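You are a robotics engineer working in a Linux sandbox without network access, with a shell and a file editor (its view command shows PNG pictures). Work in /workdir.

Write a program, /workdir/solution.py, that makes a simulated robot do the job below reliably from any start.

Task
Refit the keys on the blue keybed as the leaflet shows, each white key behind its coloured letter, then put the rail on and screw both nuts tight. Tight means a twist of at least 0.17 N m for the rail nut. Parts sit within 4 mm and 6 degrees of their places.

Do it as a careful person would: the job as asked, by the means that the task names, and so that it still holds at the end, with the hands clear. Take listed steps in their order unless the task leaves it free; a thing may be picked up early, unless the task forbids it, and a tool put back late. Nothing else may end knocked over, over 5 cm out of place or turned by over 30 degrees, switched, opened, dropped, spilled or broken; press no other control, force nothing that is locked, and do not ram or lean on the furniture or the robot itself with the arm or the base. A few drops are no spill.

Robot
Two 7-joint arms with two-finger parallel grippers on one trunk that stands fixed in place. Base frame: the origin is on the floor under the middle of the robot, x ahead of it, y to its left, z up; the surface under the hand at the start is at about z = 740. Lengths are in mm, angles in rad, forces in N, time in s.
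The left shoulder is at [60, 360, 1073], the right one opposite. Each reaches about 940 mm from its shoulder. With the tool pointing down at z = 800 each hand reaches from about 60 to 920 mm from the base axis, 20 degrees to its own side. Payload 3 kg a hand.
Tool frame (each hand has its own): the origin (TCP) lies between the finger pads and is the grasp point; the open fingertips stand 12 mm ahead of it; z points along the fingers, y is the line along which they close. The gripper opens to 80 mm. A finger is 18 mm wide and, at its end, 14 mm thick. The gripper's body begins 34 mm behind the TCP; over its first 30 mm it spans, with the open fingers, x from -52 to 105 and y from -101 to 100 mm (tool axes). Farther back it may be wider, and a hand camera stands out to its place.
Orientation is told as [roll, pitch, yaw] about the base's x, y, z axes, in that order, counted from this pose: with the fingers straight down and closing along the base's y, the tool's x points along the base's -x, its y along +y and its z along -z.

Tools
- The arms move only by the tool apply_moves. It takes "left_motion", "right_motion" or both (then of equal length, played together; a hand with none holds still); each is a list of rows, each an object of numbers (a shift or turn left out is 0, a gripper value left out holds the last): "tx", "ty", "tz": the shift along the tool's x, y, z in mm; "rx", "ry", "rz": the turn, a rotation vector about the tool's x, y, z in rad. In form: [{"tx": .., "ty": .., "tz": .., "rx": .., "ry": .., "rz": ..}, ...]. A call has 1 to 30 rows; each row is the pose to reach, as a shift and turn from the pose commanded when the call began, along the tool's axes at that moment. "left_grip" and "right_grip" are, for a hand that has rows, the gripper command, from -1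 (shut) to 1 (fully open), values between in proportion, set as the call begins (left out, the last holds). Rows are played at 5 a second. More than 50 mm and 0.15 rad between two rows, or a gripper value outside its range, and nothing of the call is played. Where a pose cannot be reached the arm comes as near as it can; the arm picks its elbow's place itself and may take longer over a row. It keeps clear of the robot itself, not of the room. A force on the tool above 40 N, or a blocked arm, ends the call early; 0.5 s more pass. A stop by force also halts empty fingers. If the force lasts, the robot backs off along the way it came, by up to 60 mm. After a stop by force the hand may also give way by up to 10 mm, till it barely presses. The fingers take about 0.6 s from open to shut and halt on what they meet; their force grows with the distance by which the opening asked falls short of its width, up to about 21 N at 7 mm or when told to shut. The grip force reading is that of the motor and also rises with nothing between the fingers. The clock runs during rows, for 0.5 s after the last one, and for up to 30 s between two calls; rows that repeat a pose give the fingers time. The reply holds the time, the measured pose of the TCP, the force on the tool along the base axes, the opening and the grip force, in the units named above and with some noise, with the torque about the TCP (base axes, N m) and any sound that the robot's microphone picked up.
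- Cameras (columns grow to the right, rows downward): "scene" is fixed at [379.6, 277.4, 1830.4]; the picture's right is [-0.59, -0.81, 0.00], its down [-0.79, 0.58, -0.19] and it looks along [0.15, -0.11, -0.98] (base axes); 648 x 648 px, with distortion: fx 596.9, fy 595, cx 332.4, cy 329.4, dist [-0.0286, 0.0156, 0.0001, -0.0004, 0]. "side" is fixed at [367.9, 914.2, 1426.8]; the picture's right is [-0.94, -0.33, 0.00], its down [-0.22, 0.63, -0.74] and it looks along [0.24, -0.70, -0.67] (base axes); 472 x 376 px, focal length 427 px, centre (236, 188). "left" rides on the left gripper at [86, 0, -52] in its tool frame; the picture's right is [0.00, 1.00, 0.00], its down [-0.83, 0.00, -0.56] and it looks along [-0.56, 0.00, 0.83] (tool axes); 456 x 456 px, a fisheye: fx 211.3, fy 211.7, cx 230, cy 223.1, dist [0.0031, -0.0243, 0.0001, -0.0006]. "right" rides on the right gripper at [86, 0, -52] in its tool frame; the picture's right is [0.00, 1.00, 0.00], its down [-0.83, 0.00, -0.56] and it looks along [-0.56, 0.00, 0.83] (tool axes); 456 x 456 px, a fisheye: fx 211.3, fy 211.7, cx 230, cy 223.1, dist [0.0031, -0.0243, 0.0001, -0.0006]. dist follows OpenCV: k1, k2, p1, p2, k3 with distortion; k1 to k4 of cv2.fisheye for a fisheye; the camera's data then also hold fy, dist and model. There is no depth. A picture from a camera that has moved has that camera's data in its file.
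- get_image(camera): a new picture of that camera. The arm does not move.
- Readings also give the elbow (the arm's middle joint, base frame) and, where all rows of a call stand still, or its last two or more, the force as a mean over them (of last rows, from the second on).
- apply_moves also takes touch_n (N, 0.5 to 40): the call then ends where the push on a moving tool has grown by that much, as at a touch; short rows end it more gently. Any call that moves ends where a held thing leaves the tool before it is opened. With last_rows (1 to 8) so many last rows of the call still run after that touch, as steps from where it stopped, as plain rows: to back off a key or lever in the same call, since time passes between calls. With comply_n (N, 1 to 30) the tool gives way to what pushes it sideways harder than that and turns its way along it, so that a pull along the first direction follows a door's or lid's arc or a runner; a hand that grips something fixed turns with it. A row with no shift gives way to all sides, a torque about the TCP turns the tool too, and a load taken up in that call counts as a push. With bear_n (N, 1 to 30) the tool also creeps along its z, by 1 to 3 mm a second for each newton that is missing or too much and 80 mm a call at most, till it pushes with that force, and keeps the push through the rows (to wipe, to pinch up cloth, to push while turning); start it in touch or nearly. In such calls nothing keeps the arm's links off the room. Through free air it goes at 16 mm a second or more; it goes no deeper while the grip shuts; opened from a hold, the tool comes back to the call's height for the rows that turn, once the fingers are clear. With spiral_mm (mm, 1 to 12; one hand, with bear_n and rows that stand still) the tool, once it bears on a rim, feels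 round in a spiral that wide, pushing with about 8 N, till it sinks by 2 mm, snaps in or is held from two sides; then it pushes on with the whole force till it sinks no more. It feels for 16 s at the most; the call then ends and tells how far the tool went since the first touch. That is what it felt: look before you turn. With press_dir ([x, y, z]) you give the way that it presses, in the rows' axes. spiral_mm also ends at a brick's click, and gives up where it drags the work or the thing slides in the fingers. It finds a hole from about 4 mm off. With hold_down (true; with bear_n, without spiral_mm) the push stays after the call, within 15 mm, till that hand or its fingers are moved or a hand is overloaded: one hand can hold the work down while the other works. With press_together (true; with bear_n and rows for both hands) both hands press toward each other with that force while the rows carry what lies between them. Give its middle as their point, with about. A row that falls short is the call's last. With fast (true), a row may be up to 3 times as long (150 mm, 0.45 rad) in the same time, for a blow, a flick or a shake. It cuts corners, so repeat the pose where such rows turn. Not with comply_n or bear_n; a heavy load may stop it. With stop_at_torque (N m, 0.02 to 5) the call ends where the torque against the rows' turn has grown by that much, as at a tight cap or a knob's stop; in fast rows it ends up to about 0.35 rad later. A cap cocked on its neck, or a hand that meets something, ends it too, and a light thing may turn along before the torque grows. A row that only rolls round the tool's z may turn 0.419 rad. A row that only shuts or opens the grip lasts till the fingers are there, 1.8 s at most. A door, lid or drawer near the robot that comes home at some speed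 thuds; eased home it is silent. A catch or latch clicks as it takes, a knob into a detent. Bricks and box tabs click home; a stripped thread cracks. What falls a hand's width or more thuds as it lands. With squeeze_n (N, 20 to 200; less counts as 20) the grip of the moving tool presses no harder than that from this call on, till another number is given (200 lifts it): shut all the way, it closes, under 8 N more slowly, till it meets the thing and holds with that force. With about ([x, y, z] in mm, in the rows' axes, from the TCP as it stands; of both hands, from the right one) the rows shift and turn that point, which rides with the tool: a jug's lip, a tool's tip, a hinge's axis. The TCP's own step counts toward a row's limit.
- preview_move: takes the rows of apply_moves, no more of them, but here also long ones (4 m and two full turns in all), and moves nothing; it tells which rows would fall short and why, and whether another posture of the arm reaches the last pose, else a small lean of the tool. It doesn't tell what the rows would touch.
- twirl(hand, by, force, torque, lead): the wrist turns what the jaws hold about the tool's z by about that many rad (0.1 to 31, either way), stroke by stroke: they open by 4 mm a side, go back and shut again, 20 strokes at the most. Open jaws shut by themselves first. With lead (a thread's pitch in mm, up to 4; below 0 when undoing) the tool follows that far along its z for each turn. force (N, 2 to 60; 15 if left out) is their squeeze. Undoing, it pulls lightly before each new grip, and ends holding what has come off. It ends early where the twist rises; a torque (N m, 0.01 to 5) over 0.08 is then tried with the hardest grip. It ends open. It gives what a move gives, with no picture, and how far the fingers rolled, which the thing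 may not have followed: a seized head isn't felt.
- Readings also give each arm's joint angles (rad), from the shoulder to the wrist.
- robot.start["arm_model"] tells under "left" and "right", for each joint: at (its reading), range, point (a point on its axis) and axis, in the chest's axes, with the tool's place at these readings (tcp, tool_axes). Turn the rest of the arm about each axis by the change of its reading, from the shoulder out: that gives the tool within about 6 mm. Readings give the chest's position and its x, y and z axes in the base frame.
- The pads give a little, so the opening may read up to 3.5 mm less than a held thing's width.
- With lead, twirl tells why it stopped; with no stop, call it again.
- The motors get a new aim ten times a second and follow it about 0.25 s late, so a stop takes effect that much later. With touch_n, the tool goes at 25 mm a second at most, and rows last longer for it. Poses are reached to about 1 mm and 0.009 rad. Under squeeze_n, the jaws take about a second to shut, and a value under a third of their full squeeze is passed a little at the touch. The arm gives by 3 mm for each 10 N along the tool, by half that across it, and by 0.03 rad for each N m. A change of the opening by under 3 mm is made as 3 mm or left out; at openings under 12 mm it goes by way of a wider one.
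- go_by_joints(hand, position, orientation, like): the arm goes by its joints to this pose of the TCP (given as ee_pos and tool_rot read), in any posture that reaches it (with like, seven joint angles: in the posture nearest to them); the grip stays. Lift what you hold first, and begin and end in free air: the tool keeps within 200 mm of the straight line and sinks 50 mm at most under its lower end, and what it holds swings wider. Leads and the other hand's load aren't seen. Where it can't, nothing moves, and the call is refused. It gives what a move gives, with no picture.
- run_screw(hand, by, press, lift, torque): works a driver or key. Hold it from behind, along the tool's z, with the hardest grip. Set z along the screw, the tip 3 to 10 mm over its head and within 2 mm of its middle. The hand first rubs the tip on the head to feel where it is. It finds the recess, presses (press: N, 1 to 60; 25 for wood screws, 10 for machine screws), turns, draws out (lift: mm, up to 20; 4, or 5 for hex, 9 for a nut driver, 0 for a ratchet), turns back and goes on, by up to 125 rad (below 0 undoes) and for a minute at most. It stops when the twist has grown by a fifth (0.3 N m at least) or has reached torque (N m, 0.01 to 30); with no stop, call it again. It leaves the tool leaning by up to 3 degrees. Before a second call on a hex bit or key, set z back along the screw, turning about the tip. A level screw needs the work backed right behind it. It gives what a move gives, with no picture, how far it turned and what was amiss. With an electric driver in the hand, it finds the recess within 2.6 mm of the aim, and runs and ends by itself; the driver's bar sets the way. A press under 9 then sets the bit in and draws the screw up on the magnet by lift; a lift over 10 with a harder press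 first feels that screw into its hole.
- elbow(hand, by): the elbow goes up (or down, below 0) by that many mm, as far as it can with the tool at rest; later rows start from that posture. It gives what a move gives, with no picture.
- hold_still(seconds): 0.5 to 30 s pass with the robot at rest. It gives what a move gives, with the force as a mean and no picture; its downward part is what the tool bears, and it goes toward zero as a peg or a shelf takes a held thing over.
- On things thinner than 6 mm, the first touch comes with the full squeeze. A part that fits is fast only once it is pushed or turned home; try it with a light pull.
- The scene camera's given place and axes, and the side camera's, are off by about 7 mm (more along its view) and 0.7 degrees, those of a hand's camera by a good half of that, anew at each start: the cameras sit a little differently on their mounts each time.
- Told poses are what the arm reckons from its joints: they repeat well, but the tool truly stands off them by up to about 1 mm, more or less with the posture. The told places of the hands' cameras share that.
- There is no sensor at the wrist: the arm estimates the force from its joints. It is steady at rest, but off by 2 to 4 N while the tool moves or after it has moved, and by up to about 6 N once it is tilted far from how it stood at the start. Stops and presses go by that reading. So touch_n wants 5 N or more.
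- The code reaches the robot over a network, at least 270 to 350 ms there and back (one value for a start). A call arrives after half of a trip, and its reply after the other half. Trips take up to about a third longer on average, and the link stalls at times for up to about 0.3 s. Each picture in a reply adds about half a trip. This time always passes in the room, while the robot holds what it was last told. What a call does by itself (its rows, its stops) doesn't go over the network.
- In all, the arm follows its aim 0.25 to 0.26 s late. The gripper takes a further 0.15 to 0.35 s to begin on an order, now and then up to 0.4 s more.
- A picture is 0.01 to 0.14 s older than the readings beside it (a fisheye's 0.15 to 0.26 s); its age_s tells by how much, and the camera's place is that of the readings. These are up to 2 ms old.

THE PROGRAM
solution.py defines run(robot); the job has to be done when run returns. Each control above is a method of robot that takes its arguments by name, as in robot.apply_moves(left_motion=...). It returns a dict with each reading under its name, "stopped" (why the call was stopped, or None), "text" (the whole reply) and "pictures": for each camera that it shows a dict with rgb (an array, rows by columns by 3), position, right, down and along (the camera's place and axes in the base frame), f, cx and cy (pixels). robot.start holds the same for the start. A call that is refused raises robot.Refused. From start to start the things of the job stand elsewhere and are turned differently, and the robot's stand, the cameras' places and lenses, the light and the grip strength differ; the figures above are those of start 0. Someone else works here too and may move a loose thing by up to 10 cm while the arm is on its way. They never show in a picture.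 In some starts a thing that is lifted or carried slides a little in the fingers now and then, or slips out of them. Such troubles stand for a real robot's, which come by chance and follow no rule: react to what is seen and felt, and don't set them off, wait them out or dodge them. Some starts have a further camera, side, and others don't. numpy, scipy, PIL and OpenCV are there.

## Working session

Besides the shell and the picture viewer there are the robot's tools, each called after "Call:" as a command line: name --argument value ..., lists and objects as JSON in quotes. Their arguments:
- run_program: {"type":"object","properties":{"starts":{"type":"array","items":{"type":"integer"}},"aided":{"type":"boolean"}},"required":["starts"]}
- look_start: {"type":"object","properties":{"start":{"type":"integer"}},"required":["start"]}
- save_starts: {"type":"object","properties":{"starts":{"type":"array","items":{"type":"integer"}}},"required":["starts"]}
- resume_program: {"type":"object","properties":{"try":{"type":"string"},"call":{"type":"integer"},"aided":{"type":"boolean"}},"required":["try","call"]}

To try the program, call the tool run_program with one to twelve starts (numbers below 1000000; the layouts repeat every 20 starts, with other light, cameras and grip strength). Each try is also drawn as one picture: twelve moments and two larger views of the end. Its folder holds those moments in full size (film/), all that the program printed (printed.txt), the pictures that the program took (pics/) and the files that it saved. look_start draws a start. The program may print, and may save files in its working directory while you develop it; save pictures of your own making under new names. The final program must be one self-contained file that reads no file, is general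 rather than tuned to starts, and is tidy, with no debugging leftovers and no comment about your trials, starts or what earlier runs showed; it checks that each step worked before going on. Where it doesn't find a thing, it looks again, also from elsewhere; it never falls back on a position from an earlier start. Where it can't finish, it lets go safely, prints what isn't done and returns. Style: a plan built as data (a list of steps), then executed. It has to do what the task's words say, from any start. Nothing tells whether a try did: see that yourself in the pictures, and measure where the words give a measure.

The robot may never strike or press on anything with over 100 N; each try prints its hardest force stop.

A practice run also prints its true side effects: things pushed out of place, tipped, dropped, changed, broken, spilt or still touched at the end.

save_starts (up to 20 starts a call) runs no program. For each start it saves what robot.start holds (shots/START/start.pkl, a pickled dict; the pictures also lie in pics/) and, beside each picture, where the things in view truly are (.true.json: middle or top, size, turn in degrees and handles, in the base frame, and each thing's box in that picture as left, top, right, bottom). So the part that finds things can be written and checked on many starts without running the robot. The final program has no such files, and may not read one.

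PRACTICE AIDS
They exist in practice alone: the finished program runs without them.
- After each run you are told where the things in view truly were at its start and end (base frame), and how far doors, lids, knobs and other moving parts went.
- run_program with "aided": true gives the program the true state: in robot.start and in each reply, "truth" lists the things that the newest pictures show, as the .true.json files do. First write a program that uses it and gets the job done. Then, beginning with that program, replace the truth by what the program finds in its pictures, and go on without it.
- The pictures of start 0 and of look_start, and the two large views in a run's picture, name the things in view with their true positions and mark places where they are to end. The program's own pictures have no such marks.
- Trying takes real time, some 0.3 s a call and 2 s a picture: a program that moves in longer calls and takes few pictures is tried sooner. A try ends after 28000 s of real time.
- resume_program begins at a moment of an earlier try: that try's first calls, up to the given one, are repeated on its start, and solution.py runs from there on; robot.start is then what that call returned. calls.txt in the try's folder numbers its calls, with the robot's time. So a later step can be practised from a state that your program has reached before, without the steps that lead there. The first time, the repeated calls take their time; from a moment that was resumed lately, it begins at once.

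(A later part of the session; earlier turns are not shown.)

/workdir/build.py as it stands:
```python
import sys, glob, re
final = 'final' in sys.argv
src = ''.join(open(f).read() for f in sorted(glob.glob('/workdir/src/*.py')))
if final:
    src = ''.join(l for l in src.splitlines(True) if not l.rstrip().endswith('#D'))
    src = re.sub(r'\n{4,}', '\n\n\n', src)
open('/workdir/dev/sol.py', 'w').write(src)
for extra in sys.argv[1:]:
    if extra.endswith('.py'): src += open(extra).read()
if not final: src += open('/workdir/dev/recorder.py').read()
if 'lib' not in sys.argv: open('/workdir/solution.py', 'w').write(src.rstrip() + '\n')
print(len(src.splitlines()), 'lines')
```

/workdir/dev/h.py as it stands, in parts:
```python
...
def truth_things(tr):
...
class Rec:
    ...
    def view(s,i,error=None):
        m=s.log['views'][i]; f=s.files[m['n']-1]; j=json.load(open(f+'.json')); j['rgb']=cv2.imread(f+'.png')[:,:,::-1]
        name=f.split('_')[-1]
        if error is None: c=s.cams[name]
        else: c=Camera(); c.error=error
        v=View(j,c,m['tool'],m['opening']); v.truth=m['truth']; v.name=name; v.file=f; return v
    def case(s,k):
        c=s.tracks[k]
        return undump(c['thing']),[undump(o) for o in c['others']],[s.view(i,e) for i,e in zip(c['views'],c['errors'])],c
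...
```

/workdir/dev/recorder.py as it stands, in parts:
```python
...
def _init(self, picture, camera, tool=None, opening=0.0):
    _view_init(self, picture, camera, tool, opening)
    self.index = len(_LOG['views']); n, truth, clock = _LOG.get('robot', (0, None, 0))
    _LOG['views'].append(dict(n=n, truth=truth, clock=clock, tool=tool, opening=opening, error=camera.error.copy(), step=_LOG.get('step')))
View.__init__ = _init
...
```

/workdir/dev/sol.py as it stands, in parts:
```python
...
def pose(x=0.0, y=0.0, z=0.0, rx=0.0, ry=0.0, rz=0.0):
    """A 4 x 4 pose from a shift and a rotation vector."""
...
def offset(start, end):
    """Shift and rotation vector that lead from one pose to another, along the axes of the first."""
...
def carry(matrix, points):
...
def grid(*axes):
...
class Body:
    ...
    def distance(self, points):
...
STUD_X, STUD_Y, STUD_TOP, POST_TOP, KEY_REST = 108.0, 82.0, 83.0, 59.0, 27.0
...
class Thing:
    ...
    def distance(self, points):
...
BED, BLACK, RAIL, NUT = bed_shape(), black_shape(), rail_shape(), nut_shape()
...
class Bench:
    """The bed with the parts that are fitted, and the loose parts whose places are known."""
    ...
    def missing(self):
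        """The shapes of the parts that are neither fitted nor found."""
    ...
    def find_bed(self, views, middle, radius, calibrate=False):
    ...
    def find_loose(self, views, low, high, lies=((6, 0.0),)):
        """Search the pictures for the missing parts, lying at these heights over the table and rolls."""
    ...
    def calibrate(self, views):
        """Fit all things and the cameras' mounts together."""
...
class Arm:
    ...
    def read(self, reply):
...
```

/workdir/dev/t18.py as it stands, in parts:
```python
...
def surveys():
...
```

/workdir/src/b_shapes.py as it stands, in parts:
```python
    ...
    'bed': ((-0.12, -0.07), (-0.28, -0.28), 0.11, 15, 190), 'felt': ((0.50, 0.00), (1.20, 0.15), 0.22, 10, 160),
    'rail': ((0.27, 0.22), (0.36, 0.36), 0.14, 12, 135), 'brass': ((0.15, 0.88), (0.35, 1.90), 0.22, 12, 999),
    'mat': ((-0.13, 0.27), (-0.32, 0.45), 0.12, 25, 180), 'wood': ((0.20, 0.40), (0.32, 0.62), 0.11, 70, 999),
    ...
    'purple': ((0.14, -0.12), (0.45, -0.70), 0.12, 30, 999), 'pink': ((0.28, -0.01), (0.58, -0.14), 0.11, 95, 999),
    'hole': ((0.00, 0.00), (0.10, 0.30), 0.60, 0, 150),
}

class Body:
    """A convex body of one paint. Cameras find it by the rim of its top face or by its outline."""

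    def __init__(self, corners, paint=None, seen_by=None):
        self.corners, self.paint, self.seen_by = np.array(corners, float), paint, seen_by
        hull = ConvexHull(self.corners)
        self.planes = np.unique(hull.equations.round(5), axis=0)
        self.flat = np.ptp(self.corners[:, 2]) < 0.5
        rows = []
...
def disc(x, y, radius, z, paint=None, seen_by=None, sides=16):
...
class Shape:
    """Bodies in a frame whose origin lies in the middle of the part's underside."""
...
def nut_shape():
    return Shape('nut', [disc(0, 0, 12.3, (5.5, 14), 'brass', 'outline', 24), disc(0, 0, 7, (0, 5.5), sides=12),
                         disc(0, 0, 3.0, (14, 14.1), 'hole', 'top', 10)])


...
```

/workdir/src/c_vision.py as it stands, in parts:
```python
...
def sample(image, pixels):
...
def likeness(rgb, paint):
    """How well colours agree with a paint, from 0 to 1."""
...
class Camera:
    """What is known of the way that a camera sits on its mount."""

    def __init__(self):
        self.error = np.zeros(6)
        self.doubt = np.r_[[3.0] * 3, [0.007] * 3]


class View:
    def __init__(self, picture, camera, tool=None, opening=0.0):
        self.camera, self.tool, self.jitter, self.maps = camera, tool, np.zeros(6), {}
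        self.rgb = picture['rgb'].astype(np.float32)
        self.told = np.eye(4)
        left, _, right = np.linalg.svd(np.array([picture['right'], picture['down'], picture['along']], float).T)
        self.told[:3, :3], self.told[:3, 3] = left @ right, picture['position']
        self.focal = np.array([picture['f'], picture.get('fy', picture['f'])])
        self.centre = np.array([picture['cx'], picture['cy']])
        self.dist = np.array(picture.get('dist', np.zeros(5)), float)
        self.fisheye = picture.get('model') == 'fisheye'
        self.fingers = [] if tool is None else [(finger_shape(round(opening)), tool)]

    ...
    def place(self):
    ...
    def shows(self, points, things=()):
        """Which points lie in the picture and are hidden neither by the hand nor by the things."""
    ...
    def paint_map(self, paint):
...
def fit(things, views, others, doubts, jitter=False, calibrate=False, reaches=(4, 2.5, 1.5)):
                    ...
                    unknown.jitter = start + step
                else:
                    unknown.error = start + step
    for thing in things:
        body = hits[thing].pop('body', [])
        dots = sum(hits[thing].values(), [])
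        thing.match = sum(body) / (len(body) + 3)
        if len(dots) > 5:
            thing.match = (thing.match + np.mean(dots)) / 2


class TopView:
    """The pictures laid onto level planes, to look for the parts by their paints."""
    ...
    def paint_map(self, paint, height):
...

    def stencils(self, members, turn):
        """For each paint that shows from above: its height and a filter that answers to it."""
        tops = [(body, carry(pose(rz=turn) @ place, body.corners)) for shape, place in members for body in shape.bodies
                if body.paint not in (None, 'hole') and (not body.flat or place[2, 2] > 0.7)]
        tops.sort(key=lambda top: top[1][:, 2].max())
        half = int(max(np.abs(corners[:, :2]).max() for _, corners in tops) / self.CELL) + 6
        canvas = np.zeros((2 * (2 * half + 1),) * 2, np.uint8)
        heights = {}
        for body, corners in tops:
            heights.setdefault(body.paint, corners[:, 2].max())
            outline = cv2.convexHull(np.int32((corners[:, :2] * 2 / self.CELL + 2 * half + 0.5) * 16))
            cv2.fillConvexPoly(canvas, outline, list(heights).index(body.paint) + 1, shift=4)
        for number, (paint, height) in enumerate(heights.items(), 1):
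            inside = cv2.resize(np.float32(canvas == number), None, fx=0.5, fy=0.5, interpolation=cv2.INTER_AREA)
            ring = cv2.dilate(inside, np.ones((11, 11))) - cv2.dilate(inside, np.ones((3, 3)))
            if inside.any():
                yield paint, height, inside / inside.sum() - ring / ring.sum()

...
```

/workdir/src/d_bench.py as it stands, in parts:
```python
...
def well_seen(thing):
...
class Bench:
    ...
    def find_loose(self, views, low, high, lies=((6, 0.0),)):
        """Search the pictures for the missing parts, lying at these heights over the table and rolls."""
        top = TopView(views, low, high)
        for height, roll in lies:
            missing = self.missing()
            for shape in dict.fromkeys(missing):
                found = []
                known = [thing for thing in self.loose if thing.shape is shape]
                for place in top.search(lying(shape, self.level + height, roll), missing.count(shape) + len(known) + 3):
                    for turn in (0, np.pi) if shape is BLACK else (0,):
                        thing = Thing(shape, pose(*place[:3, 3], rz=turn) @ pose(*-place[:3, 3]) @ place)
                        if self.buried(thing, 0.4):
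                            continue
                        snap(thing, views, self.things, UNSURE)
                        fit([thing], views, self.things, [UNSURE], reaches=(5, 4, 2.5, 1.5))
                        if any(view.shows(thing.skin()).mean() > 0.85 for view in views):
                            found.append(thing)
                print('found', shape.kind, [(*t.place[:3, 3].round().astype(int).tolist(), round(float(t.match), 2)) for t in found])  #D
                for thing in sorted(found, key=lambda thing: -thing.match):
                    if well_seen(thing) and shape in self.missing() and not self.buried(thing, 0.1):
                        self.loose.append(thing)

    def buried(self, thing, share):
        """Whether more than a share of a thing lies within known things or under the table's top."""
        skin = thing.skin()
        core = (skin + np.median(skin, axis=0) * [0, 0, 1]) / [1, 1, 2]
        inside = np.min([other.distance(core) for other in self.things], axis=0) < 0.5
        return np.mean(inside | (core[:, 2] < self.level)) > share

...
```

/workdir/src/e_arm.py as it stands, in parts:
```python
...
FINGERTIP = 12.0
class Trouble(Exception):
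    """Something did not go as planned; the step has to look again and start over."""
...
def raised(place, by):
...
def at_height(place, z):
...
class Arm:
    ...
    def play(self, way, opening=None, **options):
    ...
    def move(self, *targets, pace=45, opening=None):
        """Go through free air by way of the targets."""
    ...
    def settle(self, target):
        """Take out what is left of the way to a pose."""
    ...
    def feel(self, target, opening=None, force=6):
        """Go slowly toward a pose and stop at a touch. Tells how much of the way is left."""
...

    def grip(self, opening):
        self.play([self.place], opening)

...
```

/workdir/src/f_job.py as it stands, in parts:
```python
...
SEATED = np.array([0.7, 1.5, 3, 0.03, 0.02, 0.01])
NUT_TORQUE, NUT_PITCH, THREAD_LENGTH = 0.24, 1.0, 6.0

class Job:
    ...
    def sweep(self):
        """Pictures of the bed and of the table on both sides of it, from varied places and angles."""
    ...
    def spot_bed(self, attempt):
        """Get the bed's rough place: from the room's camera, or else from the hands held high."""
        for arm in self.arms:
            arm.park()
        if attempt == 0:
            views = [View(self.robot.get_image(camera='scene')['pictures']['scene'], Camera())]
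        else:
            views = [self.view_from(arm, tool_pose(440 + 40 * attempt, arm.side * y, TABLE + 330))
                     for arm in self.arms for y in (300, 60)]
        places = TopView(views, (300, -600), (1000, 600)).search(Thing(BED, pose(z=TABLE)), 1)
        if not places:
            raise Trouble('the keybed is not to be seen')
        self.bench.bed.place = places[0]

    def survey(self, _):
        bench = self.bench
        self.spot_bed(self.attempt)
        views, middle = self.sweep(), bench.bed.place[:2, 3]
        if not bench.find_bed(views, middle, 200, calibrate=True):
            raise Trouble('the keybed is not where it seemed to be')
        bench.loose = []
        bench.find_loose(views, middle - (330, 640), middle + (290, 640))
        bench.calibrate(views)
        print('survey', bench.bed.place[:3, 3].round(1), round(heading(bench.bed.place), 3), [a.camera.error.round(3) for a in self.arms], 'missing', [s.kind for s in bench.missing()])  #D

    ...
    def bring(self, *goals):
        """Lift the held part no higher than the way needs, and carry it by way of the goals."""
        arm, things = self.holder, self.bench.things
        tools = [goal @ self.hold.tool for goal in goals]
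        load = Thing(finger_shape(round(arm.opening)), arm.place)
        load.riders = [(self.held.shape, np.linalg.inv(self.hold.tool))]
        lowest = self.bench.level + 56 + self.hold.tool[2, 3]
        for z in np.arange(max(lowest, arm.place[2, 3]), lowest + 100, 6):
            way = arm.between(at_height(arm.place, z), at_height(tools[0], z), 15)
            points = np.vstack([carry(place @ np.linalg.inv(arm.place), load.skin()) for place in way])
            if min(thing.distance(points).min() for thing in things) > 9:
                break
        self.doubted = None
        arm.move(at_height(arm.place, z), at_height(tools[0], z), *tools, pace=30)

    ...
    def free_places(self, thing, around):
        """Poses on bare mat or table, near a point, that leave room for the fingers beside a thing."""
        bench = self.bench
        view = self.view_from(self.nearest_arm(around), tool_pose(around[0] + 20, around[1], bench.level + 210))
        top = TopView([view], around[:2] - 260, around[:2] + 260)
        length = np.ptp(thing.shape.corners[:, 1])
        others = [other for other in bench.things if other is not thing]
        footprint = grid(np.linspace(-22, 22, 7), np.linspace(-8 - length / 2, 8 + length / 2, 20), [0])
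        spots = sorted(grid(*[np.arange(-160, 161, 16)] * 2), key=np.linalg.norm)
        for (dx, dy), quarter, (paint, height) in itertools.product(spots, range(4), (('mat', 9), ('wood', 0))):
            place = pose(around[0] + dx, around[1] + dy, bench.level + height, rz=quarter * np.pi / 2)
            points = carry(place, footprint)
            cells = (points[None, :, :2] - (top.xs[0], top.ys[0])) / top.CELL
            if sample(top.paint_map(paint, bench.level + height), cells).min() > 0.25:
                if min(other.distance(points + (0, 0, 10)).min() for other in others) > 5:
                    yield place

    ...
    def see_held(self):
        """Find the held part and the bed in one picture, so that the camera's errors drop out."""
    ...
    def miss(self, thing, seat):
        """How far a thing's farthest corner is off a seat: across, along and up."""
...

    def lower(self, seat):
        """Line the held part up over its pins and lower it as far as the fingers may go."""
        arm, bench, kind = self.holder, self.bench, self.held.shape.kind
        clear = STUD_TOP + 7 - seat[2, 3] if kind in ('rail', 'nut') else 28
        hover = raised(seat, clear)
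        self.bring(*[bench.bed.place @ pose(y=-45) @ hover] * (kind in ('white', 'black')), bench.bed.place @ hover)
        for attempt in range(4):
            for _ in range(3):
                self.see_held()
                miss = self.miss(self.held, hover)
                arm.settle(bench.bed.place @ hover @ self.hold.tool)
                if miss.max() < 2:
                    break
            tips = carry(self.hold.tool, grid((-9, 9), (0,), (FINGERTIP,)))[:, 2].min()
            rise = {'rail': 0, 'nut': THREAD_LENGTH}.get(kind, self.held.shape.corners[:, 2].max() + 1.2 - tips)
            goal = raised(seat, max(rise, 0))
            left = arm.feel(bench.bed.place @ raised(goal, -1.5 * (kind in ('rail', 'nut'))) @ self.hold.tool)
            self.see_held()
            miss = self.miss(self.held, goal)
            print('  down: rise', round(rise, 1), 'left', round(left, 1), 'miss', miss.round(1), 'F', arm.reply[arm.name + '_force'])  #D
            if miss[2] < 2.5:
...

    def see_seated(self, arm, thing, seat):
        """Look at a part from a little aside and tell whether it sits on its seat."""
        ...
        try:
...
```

View /workdir/v/a.png

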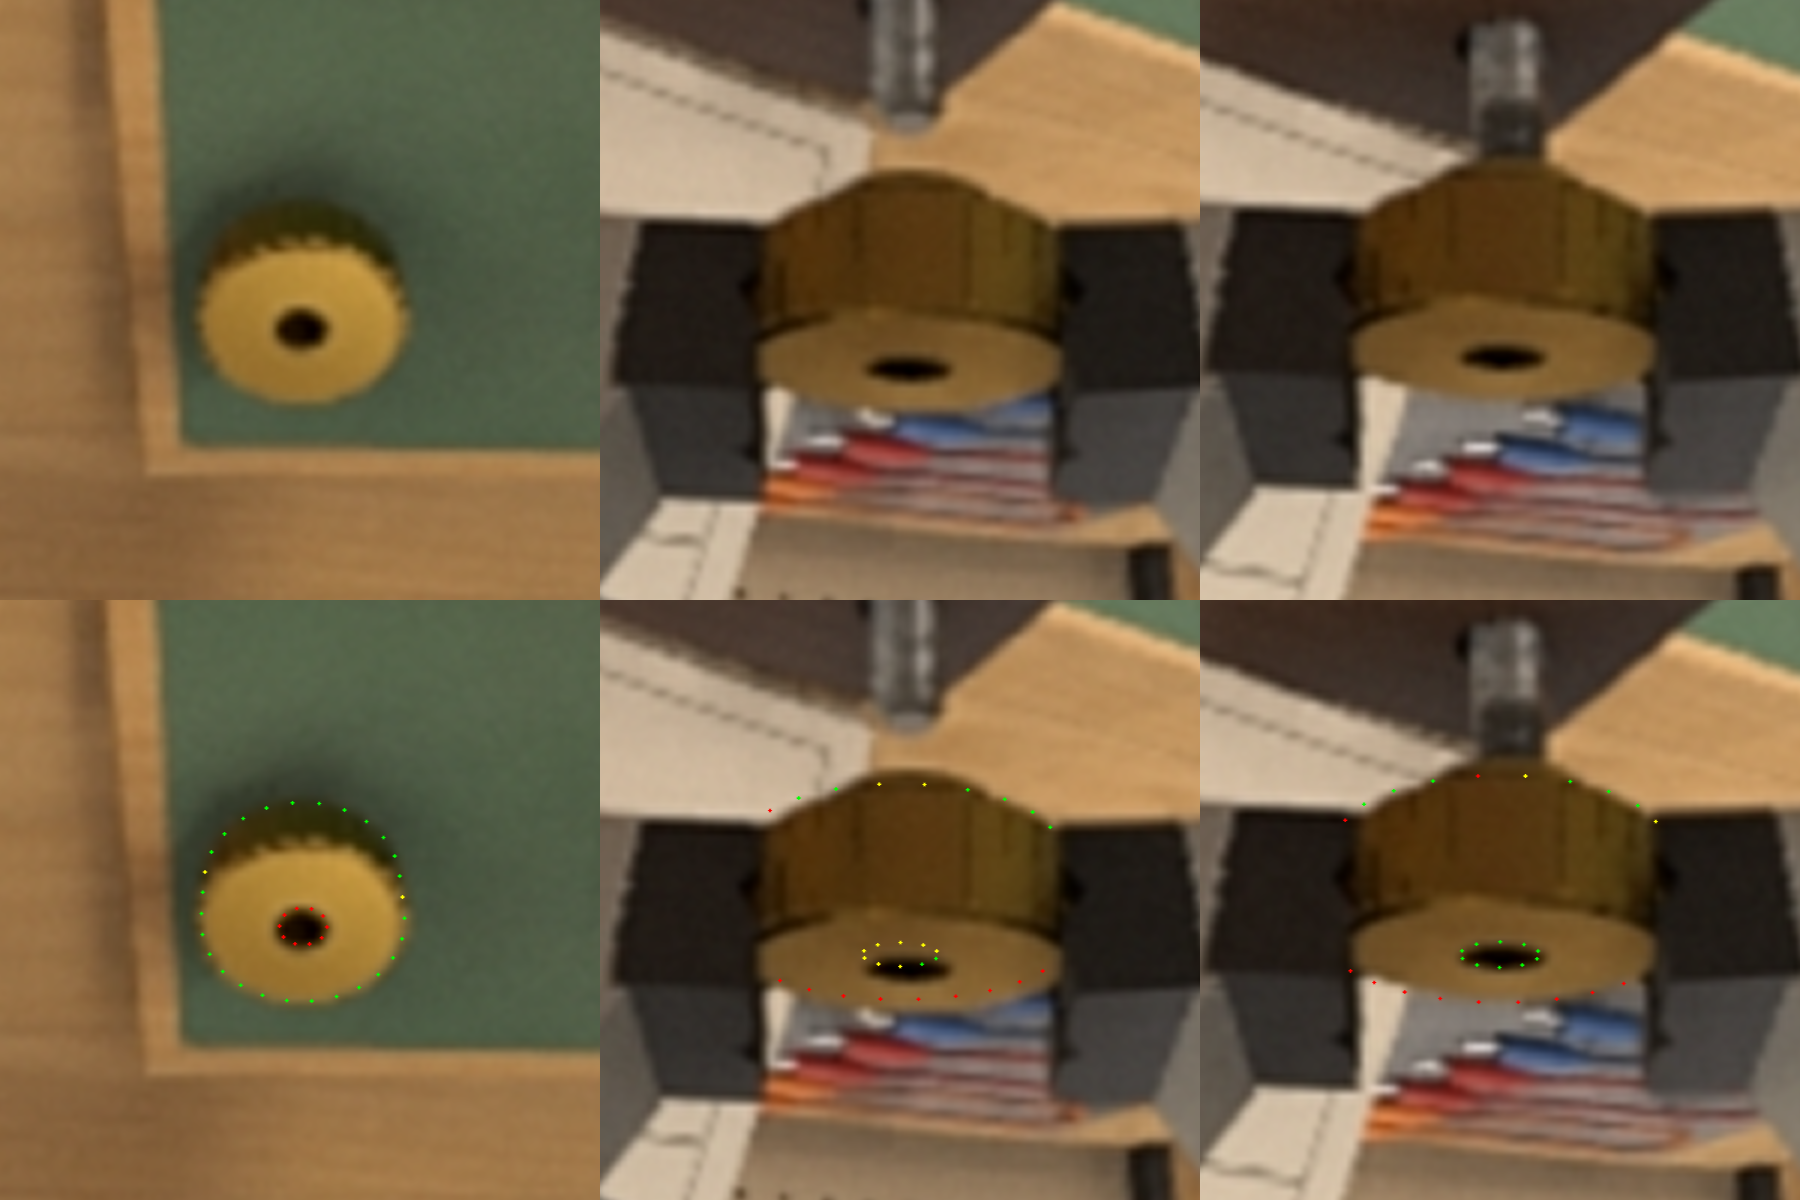

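```bash
cd /workdir && python3 - <<'E'
p='/workdir/src/b_shapes.py'; s=open(p).read()
s=s.replace("'brass': ((0.15, 0.88), (0.35, 1.90), 0.22, 12, 999)","'brass': ((0.21, 0.82), (0.35, 1.90), 0.20, 12, 999)")
s=s.replace("'hole': ((0.00, 0.00), (0.10, 0.30), 0.60, 0, 150)","'hole': ((0.00, 0.00), (0.10, 0.30), 3.00, 0, 150)")
s=s.replace("""    return Shape('nut', [disc(0, 0, 12.3, (5.5, 14), 'brass', 'outline', 24), disc(0, 0, 7, (0, 5.5), sides=12),
                         disc(0, 0, 3.0, (14, 14.1), 'hole', 'top', 10)])""","""    return Shape('nut', [disc(0, 0, 12.3, (5.5, 14), 'brass', 'outline', 24),
                         disc(0, 0, 7, (0, 5.5), 'brass', 'outline'), disc(0, 0, 3, (14, 14.1), 'hole', 'top', 10)])""")
s=s.replace("""class Body:""","""USUAL_COLOURS = {'mat': (85, 100, 74), 'wood': (188, 148, 92)}  # pictures are balanced to show these


class Body:""").replace("}\n\n\nUSUAL","}\nUSUAL")
open(p,'w').write(s)
p='/workdir/src/c_vision.py'; s=open(p).read()
s=s.replace('''    """What is known of the way that a camera sits on its mount."""

    def __init__(self):
        self.error = np.zeros(6)
        self.doubt = np.r_[[3.0] * 3, [0.007] * 3]
''','''    """What is known of a camera's colours and of the way that it sits on its mount."""

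    def __init__(self):
        self.gain, self.error = np.ones(3, np.float32), np.zeros(6)
        self.doubt = np.r_[[3.0] * 3, [0.007] * 3]

    def balance(self, views):
        """Take the brightness and the colour cast out of its pictures, going by the mats and the table."""
        views = [view for view in views if view.camera is self]
        for _ in range(2):
            colours = np.vstack([view.rgb[30:-130:3, 60:-60:3].reshape(-1, 3) for view in views])
            patches = {paint: colours[likeness(colours, paint) > 0.3] for paint in USUAL_COLOURS}
            gains = [USUAL_COLOURS[paint] / np.median(patch, axis=0) for paint, patch in patches.items() if len(patch)]
            gain = np.float32(np.mean(gains or 1, axis=0))
            self.gain *= gain
            for view in views:
                view.rgb, view.maps = view.rgb * gain, {}
''')
s=s.replace("self.rgb = picture['rgb'].astype(np.float32)","self.rgb = picture['rgb'] * camera.gain")
s=s.replace("gain = np.float32(np.mean(gains or 1, axis=0))","gain = np.float32(np.mean(gains or [1], axis=0))")
open(p,'w').write(s)
p='/workdir/dev/recorder.py'; s=open(p).read()
s=s.replace("error=camera.error.copy(),","error=camera.error.copy(), gain=camera.gain.copy(),")
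open(p,'w').write(s)
p='/workdir/dev/h.py'; s=open(p).read()
s=s.replace("else: c=Camera(); c.error=error","else: c=Camera(); c.error=error; c.gain=s.gain(name)")
s=s.replace("    def case(s,k):","""    def gain(s,name):
        if not hasattr(s,'gains'):
            s.gains={}; cams=s.cams; s.cams={c:Camera() for c in cams}; V=[s.view(i) for i in range(1,13)]
            for n in ('left','right'): s.cams[n].balance(V); s.gains[n]=s.cams[n].gain
            s.cams=cams
        return s.gains[name]
    def case(s,k):""")
open(p,'w').write(s)
E
python3 build.py lib; cat > dev/t15.py <<'E'
from h import *
from t18 import surveys
for name,V in surveys():
    if len(sys.argv)>1 and not any(a in name for a in sys.argv[1:]): continue
    V=V[:12]; cams=list({v.camera:0 for v in V})
    for c in cams: c.balance(V)
    T=truth_things([t for v in V for t in v.truth]); t0=time.time()
    B=Bench(); b=T[0].place[:2,3]+(10,-15)
    print('==',name,[c.gain for c in cams])
    B.find_bed(V,b,200,True)
    B.find_loose(V,b-(330,640),b+(290,640))
    B.calibrate(V); print(round(time.time()-t0),[c.error for c in cams],'MISSING',[NAME[s] for s in B.missing()])
    out=[]
    for t in B.things:
        o=min((offset(u.place,t.place) for u in T if u.shape is t.shape),key=lambda o:np.hypot(o[0],o[1])); out.append(f'{NAME[t.shape]} {o[:3].round(1).tolist()} {t.match:.2f}')
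    print('   ','; '.join(out))
E
cd dev && (python3 t15.py 009 006_0 006_7 > /tmp/a.txt & python3 t15.py 006_1 > /tmp/b.txt; wait); grep -v "found white" /tmp/a.txt /tmp/b.txt -h | cut -c1-700; grep "found white" /tmp/a.txt /tmp/b.txt -h | grep -oE "0\.[0-9]+" | sort -n | uniq -c | awk '$2>0.55{printf "%s:%s ",$2,$1}'
```

```text
1275 lines
== 006_0 [array([0.836, 0.831, 0.814], dtype=float32), array([0.932, 0.987, 1.092], dtype=float32)]
bed [690.2 141.7 739.1] 0.77
found black [(628, 375, 749, 0.57), (628, 375, 749, 0.76), (632, 516, 749, 0.61), (632, 516, 749, 0.89), (646, -79, 748, 0.56), (647, -79, 749, 0.81), (647, -220, 748, 0.6), (646, -220, 748, 0.82), (780, -94, 750, 0.56), (781, -94, 749, 0.83), (901, 233, 744, 0.0), (899, 240, 740, 0.1), (904, 192, 738, 0.43), (920, 193, 753, 0.25), (746, 381, 736, 0.22), (743, 391, 740, 0.16)]
found rail [(764, 442, 756, 0.73), (450, -98, 737, 0.16), (450, -29, 738, 0.26)]
found nut [(780, -265, 748, 0.93), (780, -210, 748, 0.86), (959, 398, 745, 0.0), (959, 614, 745, 0.0), (959, 591, 745, 0.0)]
34 [array([-0.5  , -3.485, -0.467, -0.   , -0.   , -0.005]), array([-0.816, -0.258,  2.858, -0.   ,  0.003,  0.002])] MISSING []
    bed [-0.8, 1.4, -0.1] 0.77; red [-0.7, 0.5, 0.1] 0.96; orange [-0.2, 0.2, 0.5] 0.84; yellow [-0.1, 1.0, 0.4] 0.91; green [-0.3, 0.4, -0.3] 0.98; teal [-0.7, 0.8, 0.5] 0.96; blue [0.1, -0.1, 0.3] 0.94; purple [-0.0, -0.4, -0.0] 0.96; pink [-0.1, 0.0, 0.6] 0.96; black [-0.7, 0.5, 0.3] 0.91; black [1.3, 0.1, 0.0] 0.85; black [-0.1, 0.6, -0.4] 0.83; black [-0.7, 0.8, 0.2] 0.82; black [-0.4, 1.1, 0.7] 0.83; rail [1.0, 0.6, 0.0] 0.77; nut [55.4, 0.6, -0.8] 0.92; nut [0.2, 0.8, -0.8] 0.86
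== 006_7 [array([1.11 , 1.119, 1.095], dtype=float32), array([1.378, 1.426, 1.419], dtype=float32)]
bed [585.6 198.2 738.1] 0.76
found black [(528, 568, 748, 0.59), (528, 568, 748, 0.83), (528, 427, 748, 0.63), (529, 427, 748, 0.83), (535, -31, 747, 0.58), (535, -31, 747, 0.8), (535, -171, 746, 0.55), (535, -171, 746, 0.84), (669, -45, 747, 0.87), (669, -45, 747, 0.54), (644, 439, 738, 0.25), (643, 442, 741, 0.21), (263, -194, 750, 0.6), (286, -190, 739, 0.09), (269, -189, 755, 0.59), (268, -186, 755, 0.4)]
found rail [(662, 498, 756, 0.75), (331, 33, 744, 0.09), (352, -7, 743, 0.19), (347, -63, 734, 0.31)]
found nut [(670, -162, 745, 0.91), (669, -216, 746, 0.94), (857, 498, 744, 0.0), (857, 453, 744, 0.0), (857, 668, 744, 0.0)]
31 [array([ 3.144, -2.143, -2.718,  0.003,  0.002,  0.002]), array([ 1.592, -4.337, -5.558,  0.   , -0.001, -0.004])] MISSING []
    bed [-1.0, 0.4, -1.7] 0.76; red [-0.4, -0.7, -1.7] 0.98; orange [-0.4, -1.0, -0.7] 0.97; yellow [-0.3, -1.2, -0.8] 0.95; green [-0.3, 0.0, -1.8] 0.98; teal [-0.6, -1.4, -0.8] 0.96; blue [-0.2, -0.7, -1.3] 0.96; purple [-0.3, -0.8, -1.8] 0.99; pink [-0.2, -0.7, -0.7] 0.99; black [-0.7, 0.6, -1.7] 0.84; black [-0.1, -0.9, -1.9] 0.86; black [-0.4, -1.4, -0.6] 0.84; black [-0.4, -1.0, -0.7] 0.81; black [-0.1, -0.6, -1.6] 0.83; rail [-0.7, 0.5, -1.3] 0.75; nut [54.8, -0.7, -2.6] 0.93; nut [0.2, -0.3, -2.9] 0.92
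== 009_start19 [array([1.412, 1.505, 1.567], dtype=float32), array([1.059, 1.069, 1.023], dtype=float32)]
bed [601.1 149.7 740.1] 0.8
found black [(546, 380, 749, 0.65), (546, 380, 749, 0.89), (541, -83, 749, 0.65), (541, -83, 749, 0.85), (545, 521, 749, 0.63), (546, 521, 749, 0.92), (538, -224, 749, 0.61), (538, -224, 749, 0.91), (675, -100, 749, 0.61), (675, -100, 750, 0.88), (663, 390, 739, 0.21), (659, 398, 742, 0.21), (842, 67, 763, 0.73), (851, 65, 757, 0.58), (888, 66, 746, 0.0), (888, 66, 746, 0.0)]
found rail [(680, 450, 757, 0.79), (362, -295, 753, 0.21), (357, 580, 749, 0.22), (354, -166, 744, 0.21)]
found nut [(671, -271, 749, 0.9), (673, -216, 749, 0.89), (861, 472, 746, 0.0), (861, 396, 746, 0.0), (861, 599, 746, 0.0)]
33 [array([ 0.644,  1.153,  0.663, -0.001,  0.   ,  0.005]), array([-1.334, -1.773,  2.965, -0.002,  0.006, -0.004])] MISSING []
    bed [-0.6, 0.0, -0.1] 0.80; red [0.1, -0.1, 0.3] 0.98; orange [-0.7, -0.6, 0.1] 0.98; yellow [-0.7, -0.3, 0.2] 0.96; green [0.4, 0.4, 0.1] 0.96; teal [-0.9, -0.8, -0.0] 0.98; blue [0.1, 0.6, 0.3] 0.97; purple [0.2, -0.1, 0.2] 0.99; pink [-0.6, -0.5, 0.1] 0.99; black [-0.8, -0.5, -0.1] 0.90; black [-0.1, 0.1, -0.0] 0.92; black [-0.6, -0.2, 0.3] 0.91; black [0.9, 0.5, 0.3] 0.91; black [-0.4, 0.8, 0.1] 0.85; rail [-0.2, 0.4, -0.1] 0.79; nut [55.2, 0.5, -0.5] 0.91; nut [-0.2, 0.7, -0.3] 0.91
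== 009_start6 [array([1.134, 1.187, 1.174], dtype=float32), array([0.978, 0.992, 1.005], dtype=float32)]
bed [625.8  60.5 738.6] 0.81
found black [(596, 279, 748, 0.66), (596, 279, 748, 0.91), (595, -180, 748, 0.66), (595, -180, 748, 0.9), (596, 420, 747, 0.63), (596, 420, 747, 0.91), (595, -321, 748, 0.62), (595, -321, 748, 0.94), (713, 289, 736, 0.21), (707, 294, 743, 0.21), (730, -195, 748, 0.9), (730, -195, 747, 0.58), (709, 406, 741, 0.2), (711, 408, 739, 0.19)]
found rail [(730, 349, 755, 0.78), (401, -408, 742, 0.38), (402, 507, 742, 0.31), (581, 655, 752, 0.22)]
found nut [(734, -373, 749, 0.91), (729, -311, 748, 0.95), (906, 516, 745, 0.0), (906, 366, 745, 0.0), (906, 296, 745, 0.0)]
32 [array([-1.233,  2.432,  2.789,  0.001, -0.002, -0.01 ]), array([ 1.276, -1.636,  0.587, -0.007,  0.001,  0.001])] MISSING []
    bed [0.6, -0.1, -1.1] 0.81; red [-0.1, -0.7, -0.3] 0.97; orange [1.0, -0.5, -1.1] 0.95; yellow [0.8, -0.4, -0.8] 0.97; green [1.1, -1.0, -0.4] 0.98; teal [0.7, -0.6, -1.2] 0.98; blue [-0.1, -0.6, -0.4] 0.99; purple [0.0, -0.8, -0.4] 0.99; pink [1.1, -0.5, -1.0] 0.99; black [0.4, -0.8, -0.6] 0.94; black [1.1, -0.3, -0.8] 0.89; black [0.9, -0.2, -1.2] 0.91; black [-0.0, -0.4, -0.5] 0.91; black [-0.1, -0.8, -0.8] 0.90; rail [0.5, -0.6, -1.0] 0.78; nut [1.3, -0.4, -1.5] 0.95; nut [63.2, 4.6, -0.9] 0.93
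== 006_1 [array([0.997, 1.004, 1.032], dtype=float32), array([1.056, 1.052, 1.04 ], dtype=float32)]
bed [748.5 194.4 737.9] 0.81
found black [(671, 578, 747, 0.63), (671, 578, 747, 0.88), (695, -30, 747, 0.61), (695, -30, 747, 0.85), (674, 437, 747, 0.66), (674, 437, 747, 0.86), (695, -171, 747, 0.56), (695, -171, 748, 0.84), (830, -45, 747, 0.6), (830, -45, 747, 0.93), (977, 258, 756, 0.17), (979, 264, 743, 0.17), (790, 450, 738, 0.23), (793, 458, 732, 0.24)]
found rail [(806, 511, 755, 0.86), (504, 580, 743, 0.47)]
found nut [(828, -216, 748, 0.91), (829, -161, 747, 0.85), (1006, 448, 744, 0.0), (1006, 475, 744, 0.0), (1009, 518, 744, 0.0)]
33 [array([-2.704,  1.889,  1.429, -0.004, -0.005,  0.002]), array([ 0.202,  1.177, -5.888, -0.003,  0.   , -0.004])] MISSING []
    bed [1.0, -0.5, -2.1] 0.80; red [0.0, -1.0, -1.6] 0.98; orange [0.8, -1.4, -2.3] 0.98; yellow [0.8, -1.4, -2.4] 0.98; green [0.3, -1.1, -1.5] 0.98; teal [0.5, -1.1, -2.3] 0.97; blue [0.1, -1.1, -1.6] 0.99; purple [0.3, -1.1, -1.7] 0.99; pink [0.9, -1.0, -2.2] 0.99; black [-0.2, -0.6, -2.1] 0.93; black [0.1, -0.6, -2.1] 0.89; black [0.3, -0.7, -2.1] 0.88; black [0.4, -0.9, -1.6] 0.88; black [0.5, -1.2, -1.7] 0.82; rail [-0.8, -0.9, -2.4] 0.87; nut [56.4, -1.3, -1.9] 0.92; nut [1.3, -0.6, -2.2] 0.86
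== 006_13 [array([1.029, 1.055, 1.051], dtype=float32), array([1.092, 1.103, 1.119], dtype=float32)]
bed [738.3 111.3 739.3] 0.8
found black [(695, 329, 748, 0.49), (695, 329, 750, 0.77), (695, 470, 748, 0.63), (695, 470, 748, 0.95), (700, -133, 749, 0.62), (700, -133, 749, 0.87), (693, -274, 749, 0.61), (693, -274, 749, 0.84), (834, -154, 747, 0.6), (833, -154, 748, 0.89), (1023, 21, 745, 0.0), (1023, 21, 745, 0.0), (812, 341, 739, 0.23), (816, 347, 735, 0.21), (973, 22, 759, 0.5), (979, 20, 751, 0.38)]
found rail [(829, 400, 756, 0.72), (690, 715, 739, 0.25), (499, -133, 740, 0.16)]
found nut [(828, -270, 748, 0.94), (826, -324, 748, 0.91), (1010, 568, 745, 0.0), (1008, 424, 745, 0.0), (1010, 348, 745, 0.0)]
29 [array([ 1.177,  2.829, -3.115, -0.002, -0.004, -0.006]), array([ 4.415,  0.446,  4.386,  0.001,  0.001, -0.005])] MISSING []
    bed [0.0, 0.3, -1.1] 0.80; red [0.2, -0.4, -0.9] 0.99; orange [-0.2, -0.8, -0.4] 0.97; yellow [-0.3, -0.6, -0.4] 0.97; green [0.7, -0.7, -0.8] 0.97; teal [0.0, -0.8, -0.5] 0.96; blue [0.4, -1.3, -0.8] 0.99; purple [0.6, -0.5, -0.9] 0.99; pink [-0.1, -0.8, -0.4] 0.97; black [-0.2, -0.6, -0.6] 0.96; black [-0.6, -0.0, -1.3] 0.91; black [-0.5, -1.1, -0.8] 0.87; black [0.3, -0.8, -0.3] 0.87; black [-0.0, -0.6, -0.3] 0.85; rail [-0.6, -0.3, -0.9] 0.73; nut [0.5, -0.8, -1.8] 0.93; nut [55.3, -1.4, -1.9] 0.91
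== 006_14 [array([0.98 , 0.992, 0.948], dtype=float32), array([1.124, 1.106, 1.065], dtype=float32)]
bed [705.2  33.6 740.8] 0.84
found black [(644, 418, 749, 0.66), (644, 418, 749, 0.93), (652, 277, 750, 0.67), (653, 277, 750, 0.87), (424, 139, 756, 0.31), (423, 139, 756, 0.27), (624, -179, 750, 0.61), (624, -179, 750, 0.81), (770, -204, 751, 0.85), (770, -204, 750, 0.58), (624, -320, 750, 0.61), (624, -320, 750, 0.9), (771, 295, 735, 0.19), (773, 299, 734, 0.21), (927, -43, 745, 0.38), (938, -49, 764, 0.5)]
found rail [(782, 356, 757, 0.85), (453, -203, 746, 0.21), (455, -236, 749, 0.21)]
found nut [(758, -365, 750, 0.87), (759, -310, 749, 0.93), (964, 295, 747, 0.0), (964, 515, 747, 0.0), (964, 365, 747, 0.0)]
33 [array([-5.727, -3.666, -5.477,  0.002,  0.013, -0.009]), array([-2.506,  0.366,  3.178,  0.001,  0.   ,  0.002])] MISSING []
    bed [1.4, 0.9, -0.6] 0.84; red [1.4, -0.4, -0.1] 0.98; orange [1.3, 0.4, -0.4] 0.94; yellow [0.9, -0.0, -0.3] 0.97; green [0.7, -1.8, 0.1] 0.99; teal [1.1, 0.7, -0.6] 0.97; blue [1.2, -0.8, -0.1] 0.98; purple [1.3, -1.3, 0.0] 0.99; pink [1.3, 0.2, -0.3] 0.97; black [1.7, 0.5, -0.4] 0.92; black [1.6, -1.1, -0.0] 0.93; black [1.7, 0.1, -0.1] 0.91; black [-1.7, 0.1, 0.2] 0.91; black [1.3, -0.4, -0.1] 0.86; rail [0.7, -1.2, -0.7] 0.83; nut [1.8, -0.9, -0.6] 0.93; nut [56.8, -1.2, -0.2] 0.86
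== 006_17 [array([0.967, 0.955, 0.924], dtype=float32), array([1.039, 1.05 , 1.036], dtype=float32)]
bed [676.7 101.  739.5] 0.73
found black [(645, 471, 749, 0.56), (645, 471, 749, 0.75), (647, -128, 749, 0.53), (646, -128, 749, 0.74), (645, 330, 749, 0.48), (646, 330, 749, 0.76), (961, 10, 745, 0.0), (961, 10, 745, 0.0), (647, -270, 747, 0.57), (647, -269, 748, 0.77), (783, -142, 746, 0.56), (784, -142, 746, 0.73), (763, 340, 738, 0.21), (758, 348, 744, 0.2), (914, 182, 745, 0.0), (914, 182, 745, 0.0)]
found rail [(780, 401, 756, 0.78), (449, -302, 737, 0.44), (411, -63, 736, 0.08), (452, 493, 744, 0.36)]
found nut [(782, -259, 746, 0.9), (782, -314, 746, 0.85), (956, 558, 745, 0.0)]
32 [array([-0.137, -4.541, -4.246, -0.005, -0.002, -0.006]), array([ 1.347,  2.12 , -3.573,  0.001,  0.004, -0.004])] MISSING []
    bed [-1.0, 0.7, -0.9] 0.73; red [-1.7, 0.4, -0.9] 0.96; orange [-1.4, -1.1, -0.3] 0.95; yellow [-1.4, -0.6, -0.4] 0.95; green [-1.3, 0.5, -1.1] 0.96; teal [-1.6, -1.4, -0.4] 0.97; blue [-1.3, 0.0, -0.6] 0.95; purple [-1.3, 0.3, -1.1] 0.95; pink [0.9, 1.1, -0.4] 0.96; black [-1.2, 0.9, -1.5] 0.79; black [-1.3, -0.6, -0.4] 0.78; black [-1.2, -0.8, -0.1] 0.86; black [-1.5, 0.4, -0.6] 0.81; black [2.6, 1.6, -2.7] 0.78; rail [-0.3, 1.0, -1.0] 0.79; nut [-1.0, 1.1, -2.1] 0.91; nut [54.5, 1.4, -2.5] 0.88
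0.56:11 0.57:11 0.58:9 0.59:2 0.6:2 0.61:2 0.62:2 0.63:4 0.64:1 0.65:1 0.66:1 0.67:1 0.68:1 0.72:1 0.83:1 0.86:1 0.87:1 0.89:2 0.9:1 0.91:5 0.93:2 0.94:7 0.95:6 0.96:6 0.97:12 0.98:9 0.99:11 
```

```bash
cd /workdir && python3 - <<'E'
p='/workdir/src/f_job.py'; s=open(p).read()
a=s.index("    def lower(self, seat):"); b=s.index("    def see_seated(")
s=s[:a]+'''    def line_up(self, hover):
        """Bring the held part to a pose over the bed, going by what the hand's camera shows."""
        arm, bed = self.holder, self.bench.bed
        # A black key's front end is hard to tell from its dark slot, but shows well over the white keys.
        viewed = pose(y=-14 * (self.held.shape is BLACK)) @ hover
        self.bring(*[bed.place @ pose(y=-45) @ hover] * self.from_afar(hover), bed.place @ viewed)
        for _ in range(3):
            self.see_held()
            if self.miss(self.held, viewed).max() < 2.5:
                break
            arm.move(bed.place @ viewed @ self.hold.tool)

    def from_afar(self, hover):
        part = self.holder.place @ np.linalg.inv(self.hold.tool)
        return self.held.shape.kind in ('white', 'black') and np.abs(offset(self.bench.bed.place @ hover, part)[:3]).max() > 30

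    def lower(self, seat):
        """Lower the held part over its pins or studs, as far as the fingers may go."""
        arm, bed, shape = self.holder, self.bench.bed, self.held.shape
        on_studs = shape in (RAIL, NUT)
        hover = raised(seat, STUD_TOP + 7 - seat[2, 3] if on_studs else 28)
        for shift in ((0, 0), (0, 0), (0, 1.5), (0, -1.5), (1.2, 0), (-1.2, 0)):
            if on_studs and shift == (0, 0) and not self.attempt and TEST_SHIFT: shift = TEST_SHIFT  #D
            self.line_up(hover)
            aim = bed.place @ pose(*shift)
            arm.settle(aim @ hover @ self.hold.tool)
            tips = carry(self.hold.tool, grid((-9, 9), (0,), (FINGERTIP,)))[:, 2].min()
            rise = {RAIL: -1.5, NUT: THREAD_LENGTH - 1.5}.get(shape, shape.corners[:, 2].max() + 1.2 - tips)
            goal = aim @ raised(seat, rise) @ self.hold.tool
            arm.feel(goal)
            if on_studs and arm.place[2, 3] - goal[2, 3] > 5:
                arm.search_hole()
                print('  spiral', arm.reply['text'][:400].replace('\\n', ' | '), offset(goal, arm.place).round(1))  #D
            print('  down: rise', round(rise, 1), 'left', round(arm.place[2, 3] - goal[2, 3], 1), 'F', arm.reply[arm.name + '_force'])  #D
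            if arm.place[2, 3] - goal[2, 3] < (5 if on_studs else 2.5):
                return
            arm.move(at_height(arm.place, (aim @ hover @ self.hold.tool)[2, 3]))
        raise Trouble('the part does not go onto its pins')

'''+s[b:]
s=s.replace("NUT_TORQUE, NUT_PITCH","TEST_SHIFT = (1.8, -1.2)  #D\nNUT_TORQUE, NUT_PITCH",1)
s=s.replace("""        views, middle = self.sweep(), bench.bed.place[:2, 3]
""","""        views, middle = self.sweep(), bench.bed.place[:2, 3]
        for arm in self.arms:
            arm.camera.balance(views)
""")
s=s.replace("""        places = TopView(views, (300, -600)""","""        for camera in {view.camera for view in views}:
            camera.balance(views)
        places = TopView(views, (300, -600)""")
s=s.replace("""        lowest = self.bench.level + 56 + self.hold.tool[2, 3]
        for z in np.arange(max(lowest, arm.place[2, 3]), lowest + 100, 6):""","""        lowest = max(self.bench.level + 50 + self.hold.tool[2, 3], min(arm.place[2, 3], tools[0][2, 3]))
        for z in np.arange(lowest, lowest + 100, 4):""")
s=s.replace("if min(thing.distance(points).min() for thing in things) > 9:","if min(thing.distance(points).min() for thing in things) > 6:")
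open(p,'w').write(s)
p='/workdir/src/e_arm.py'; s=open(p).read()
s=s.replace('''    def grip(self, opening):''','''    def search_hole(self):
        """With the held part resting on a stud's end, feel round till it slips over."""
        self.play([self.place] * 2, bear_n=7, spiral_mm=3.5, press_dir=(-self.place[2, :3]).tolist())

    def grip(self, opening):''')
open(p,'w').write(s)
p='/workdir/src/d_bench.py'; s=open(p).read()
s=s.replace("""                        if any(view.shows(thing.skin()).mean() > 0.85 for view in views):
                            found.append(thing)
                print('found', shape.kind, [(*t.place[:3, 3].round().astype(int).tolist(), round(float(t.match), 2)) for t in found])  #D""",
"""                        if well_seen(thing) and self.on_table(thing, top):
                            found.append(thing)
                print('found', shape.kind, [(*t.place[:3, 3].round().astype(int).tolist(), round(float(t.match), 2)) for t in found])  #D""")
s=s.replace("if well_seen(thing) and shape in self.missing() and not","if shape in self.missing() and not")
s=s.replace('''    def buried(self''','''    def on_table(self, thing, top):
        """Whether a thing is in full view, with table, mat or known things round it (and not the leaflet, say)."""
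        skin = thing.skin()
        ring = np.vstack([skin[::4] + step for step in grid((-22, 22), (-22, 22), (0,))])
        ring[:, 2] = self.level + 10
        ground = top.paint_at('mat', ring) + top.paint_at('wood', ring) > 0.3
        ground |= np.min([other.distance(ring) for other in self.things], axis=0) < 12
        thing.ground = ground.mean()  #D
        return ground.mean() > 0.35 and any(view.shows(skin).mean() > 0.85 for view in top.views)

    def buried(self''')
s=s.replace("round(float(t.match), 2)) for t in found]","round(float(t.match), 2), round(float(t.ground), 2)) for t in found]")
open(p,'w').write(s)
p='/workdir/src/c_vision.py'; s=open(p).read()
s=s.replace('''    def stencils(self''','''    def paint_at(self, paint, points):
        cells = (points[None, :, :2] - (self.xs[0], self.ys[0])) / self.CELL
        return sample(self.paint_map(paint, points[0, 2]), cells)[0]

    def stencils(self''')
open(p,'w').write(s)
p='/workdir/src/f_job.py'; s=open(p).read()
s=s.replace("""            cells = (points[None, :, :2] - (top.xs[0], top.ys[0])) / top.CELL
            if sample(top.paint_map(paint, bench.level + height), cells).min() > 0.25:""","""            if top.paint_at(paint, points).min() > 0.25:""")
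open(p,'w').write(s)
E
python3 build.py; sed -i "s/print('   ','; '.join(out))/print('   ',' '.join(o for o in out if 'bed' in o))/" dev/t15.py; cd dev && (python3 t15.py 009 006_0 006_7 > /tmp/a.txt & python3 t15.py 006_1 > /tmp/b.txt; wait); cat /tmp/a.txt /tmp/b.txt | grep MISSING | grep -oE "MISSING.*" | tr '\n' ' '; cat /tmp/a.txt /tmp/b.txt | python3 -c "
import sys,re
for k in ('white','black','rail','nut'): globals()[k]=[]
for l in sys.stdin:
    if l.startswith('found'): globals()[l.split()[1]]+=eval(l.split(None,2)[2])
for k in ('white','black','rail','nut'): print(k,len(globals()[k]),'low match',sorted(globals()[k],key=lambda t:t[3])[:4],'low ground',sorted(globals()[k],key=lambda t:t[4])[:3])
"
```

```text
1311 lines
MISSING [] MISSING [] MISSING [] MISSING [] MISSING [] MISSING [] MISSING [] MISSING [] white 75 low match [(495, 579, 749, 0.62, 0.87), (496, 584, 748, 0.63, 0.83), (363, -124, 747, 0.63, 0.76), (423, -225, 748, 0.63, 0.93)] low ground [(452, -227, 750, 0.72, 0.68), (569, 326, 747, 0.99, 0.69), (647, 483, 747, 0.99, 0.69)]
black 77 low match [(646, -79, 748, 0.56, 1.0), (780, -94, 750, 0.56, 0.78), (695, -171, 747, 0.56, 1.0), (645, 471, 749, 0.56, 1.0)] low ground [(263, -194, 750, 0.6, 0.4), (269, -189, 755, 0.59, 0.42), (675, -100, 749, 0.61, 0.68)]
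rail 8 low match [(829, 400, 756, 0.72, 0.64), (764, 442, 756, 0.73, 0.62), (662, 498, 756, 0.75, 0.64), (730, 349, 755, 0.78, 0.64)] low ground [(764, 442, 756, 0.73, 0.62), (782, 356, 757, 0.85, 0.62), (662, 498, 756, 0.75, 0.64)]
nut 16 low match [(829, -161, 747, 0.85, 0.98), (782, -314, 746, 0.85, 0.97), (780, -210, 748, 0.86, 0.98), (758, -365, 750, 0.87, 0.97)] low ground [(780, -265, 748, 0.93, 0.97), (669, -216, 746, 0.94, 0.97), (671, -271, 749, 0.9, 0.97)]
```

```bash
cd /workdir && sed -i 's/ground.mean() > 0.35/ground.mean() > 0.5/' src/d_bench.py && sed -i 's|thing.match = (thing.match + np.mean(dots)) / 2|thing.match = np.sqrt(thing.match * np.mean(dots))|' src/c_vision.py && sed -i "s/print('found', shape.kind/if found: print('found', shape.kind/" src/d_bench.py && python3 build.py
```

```text
1311 lines
```

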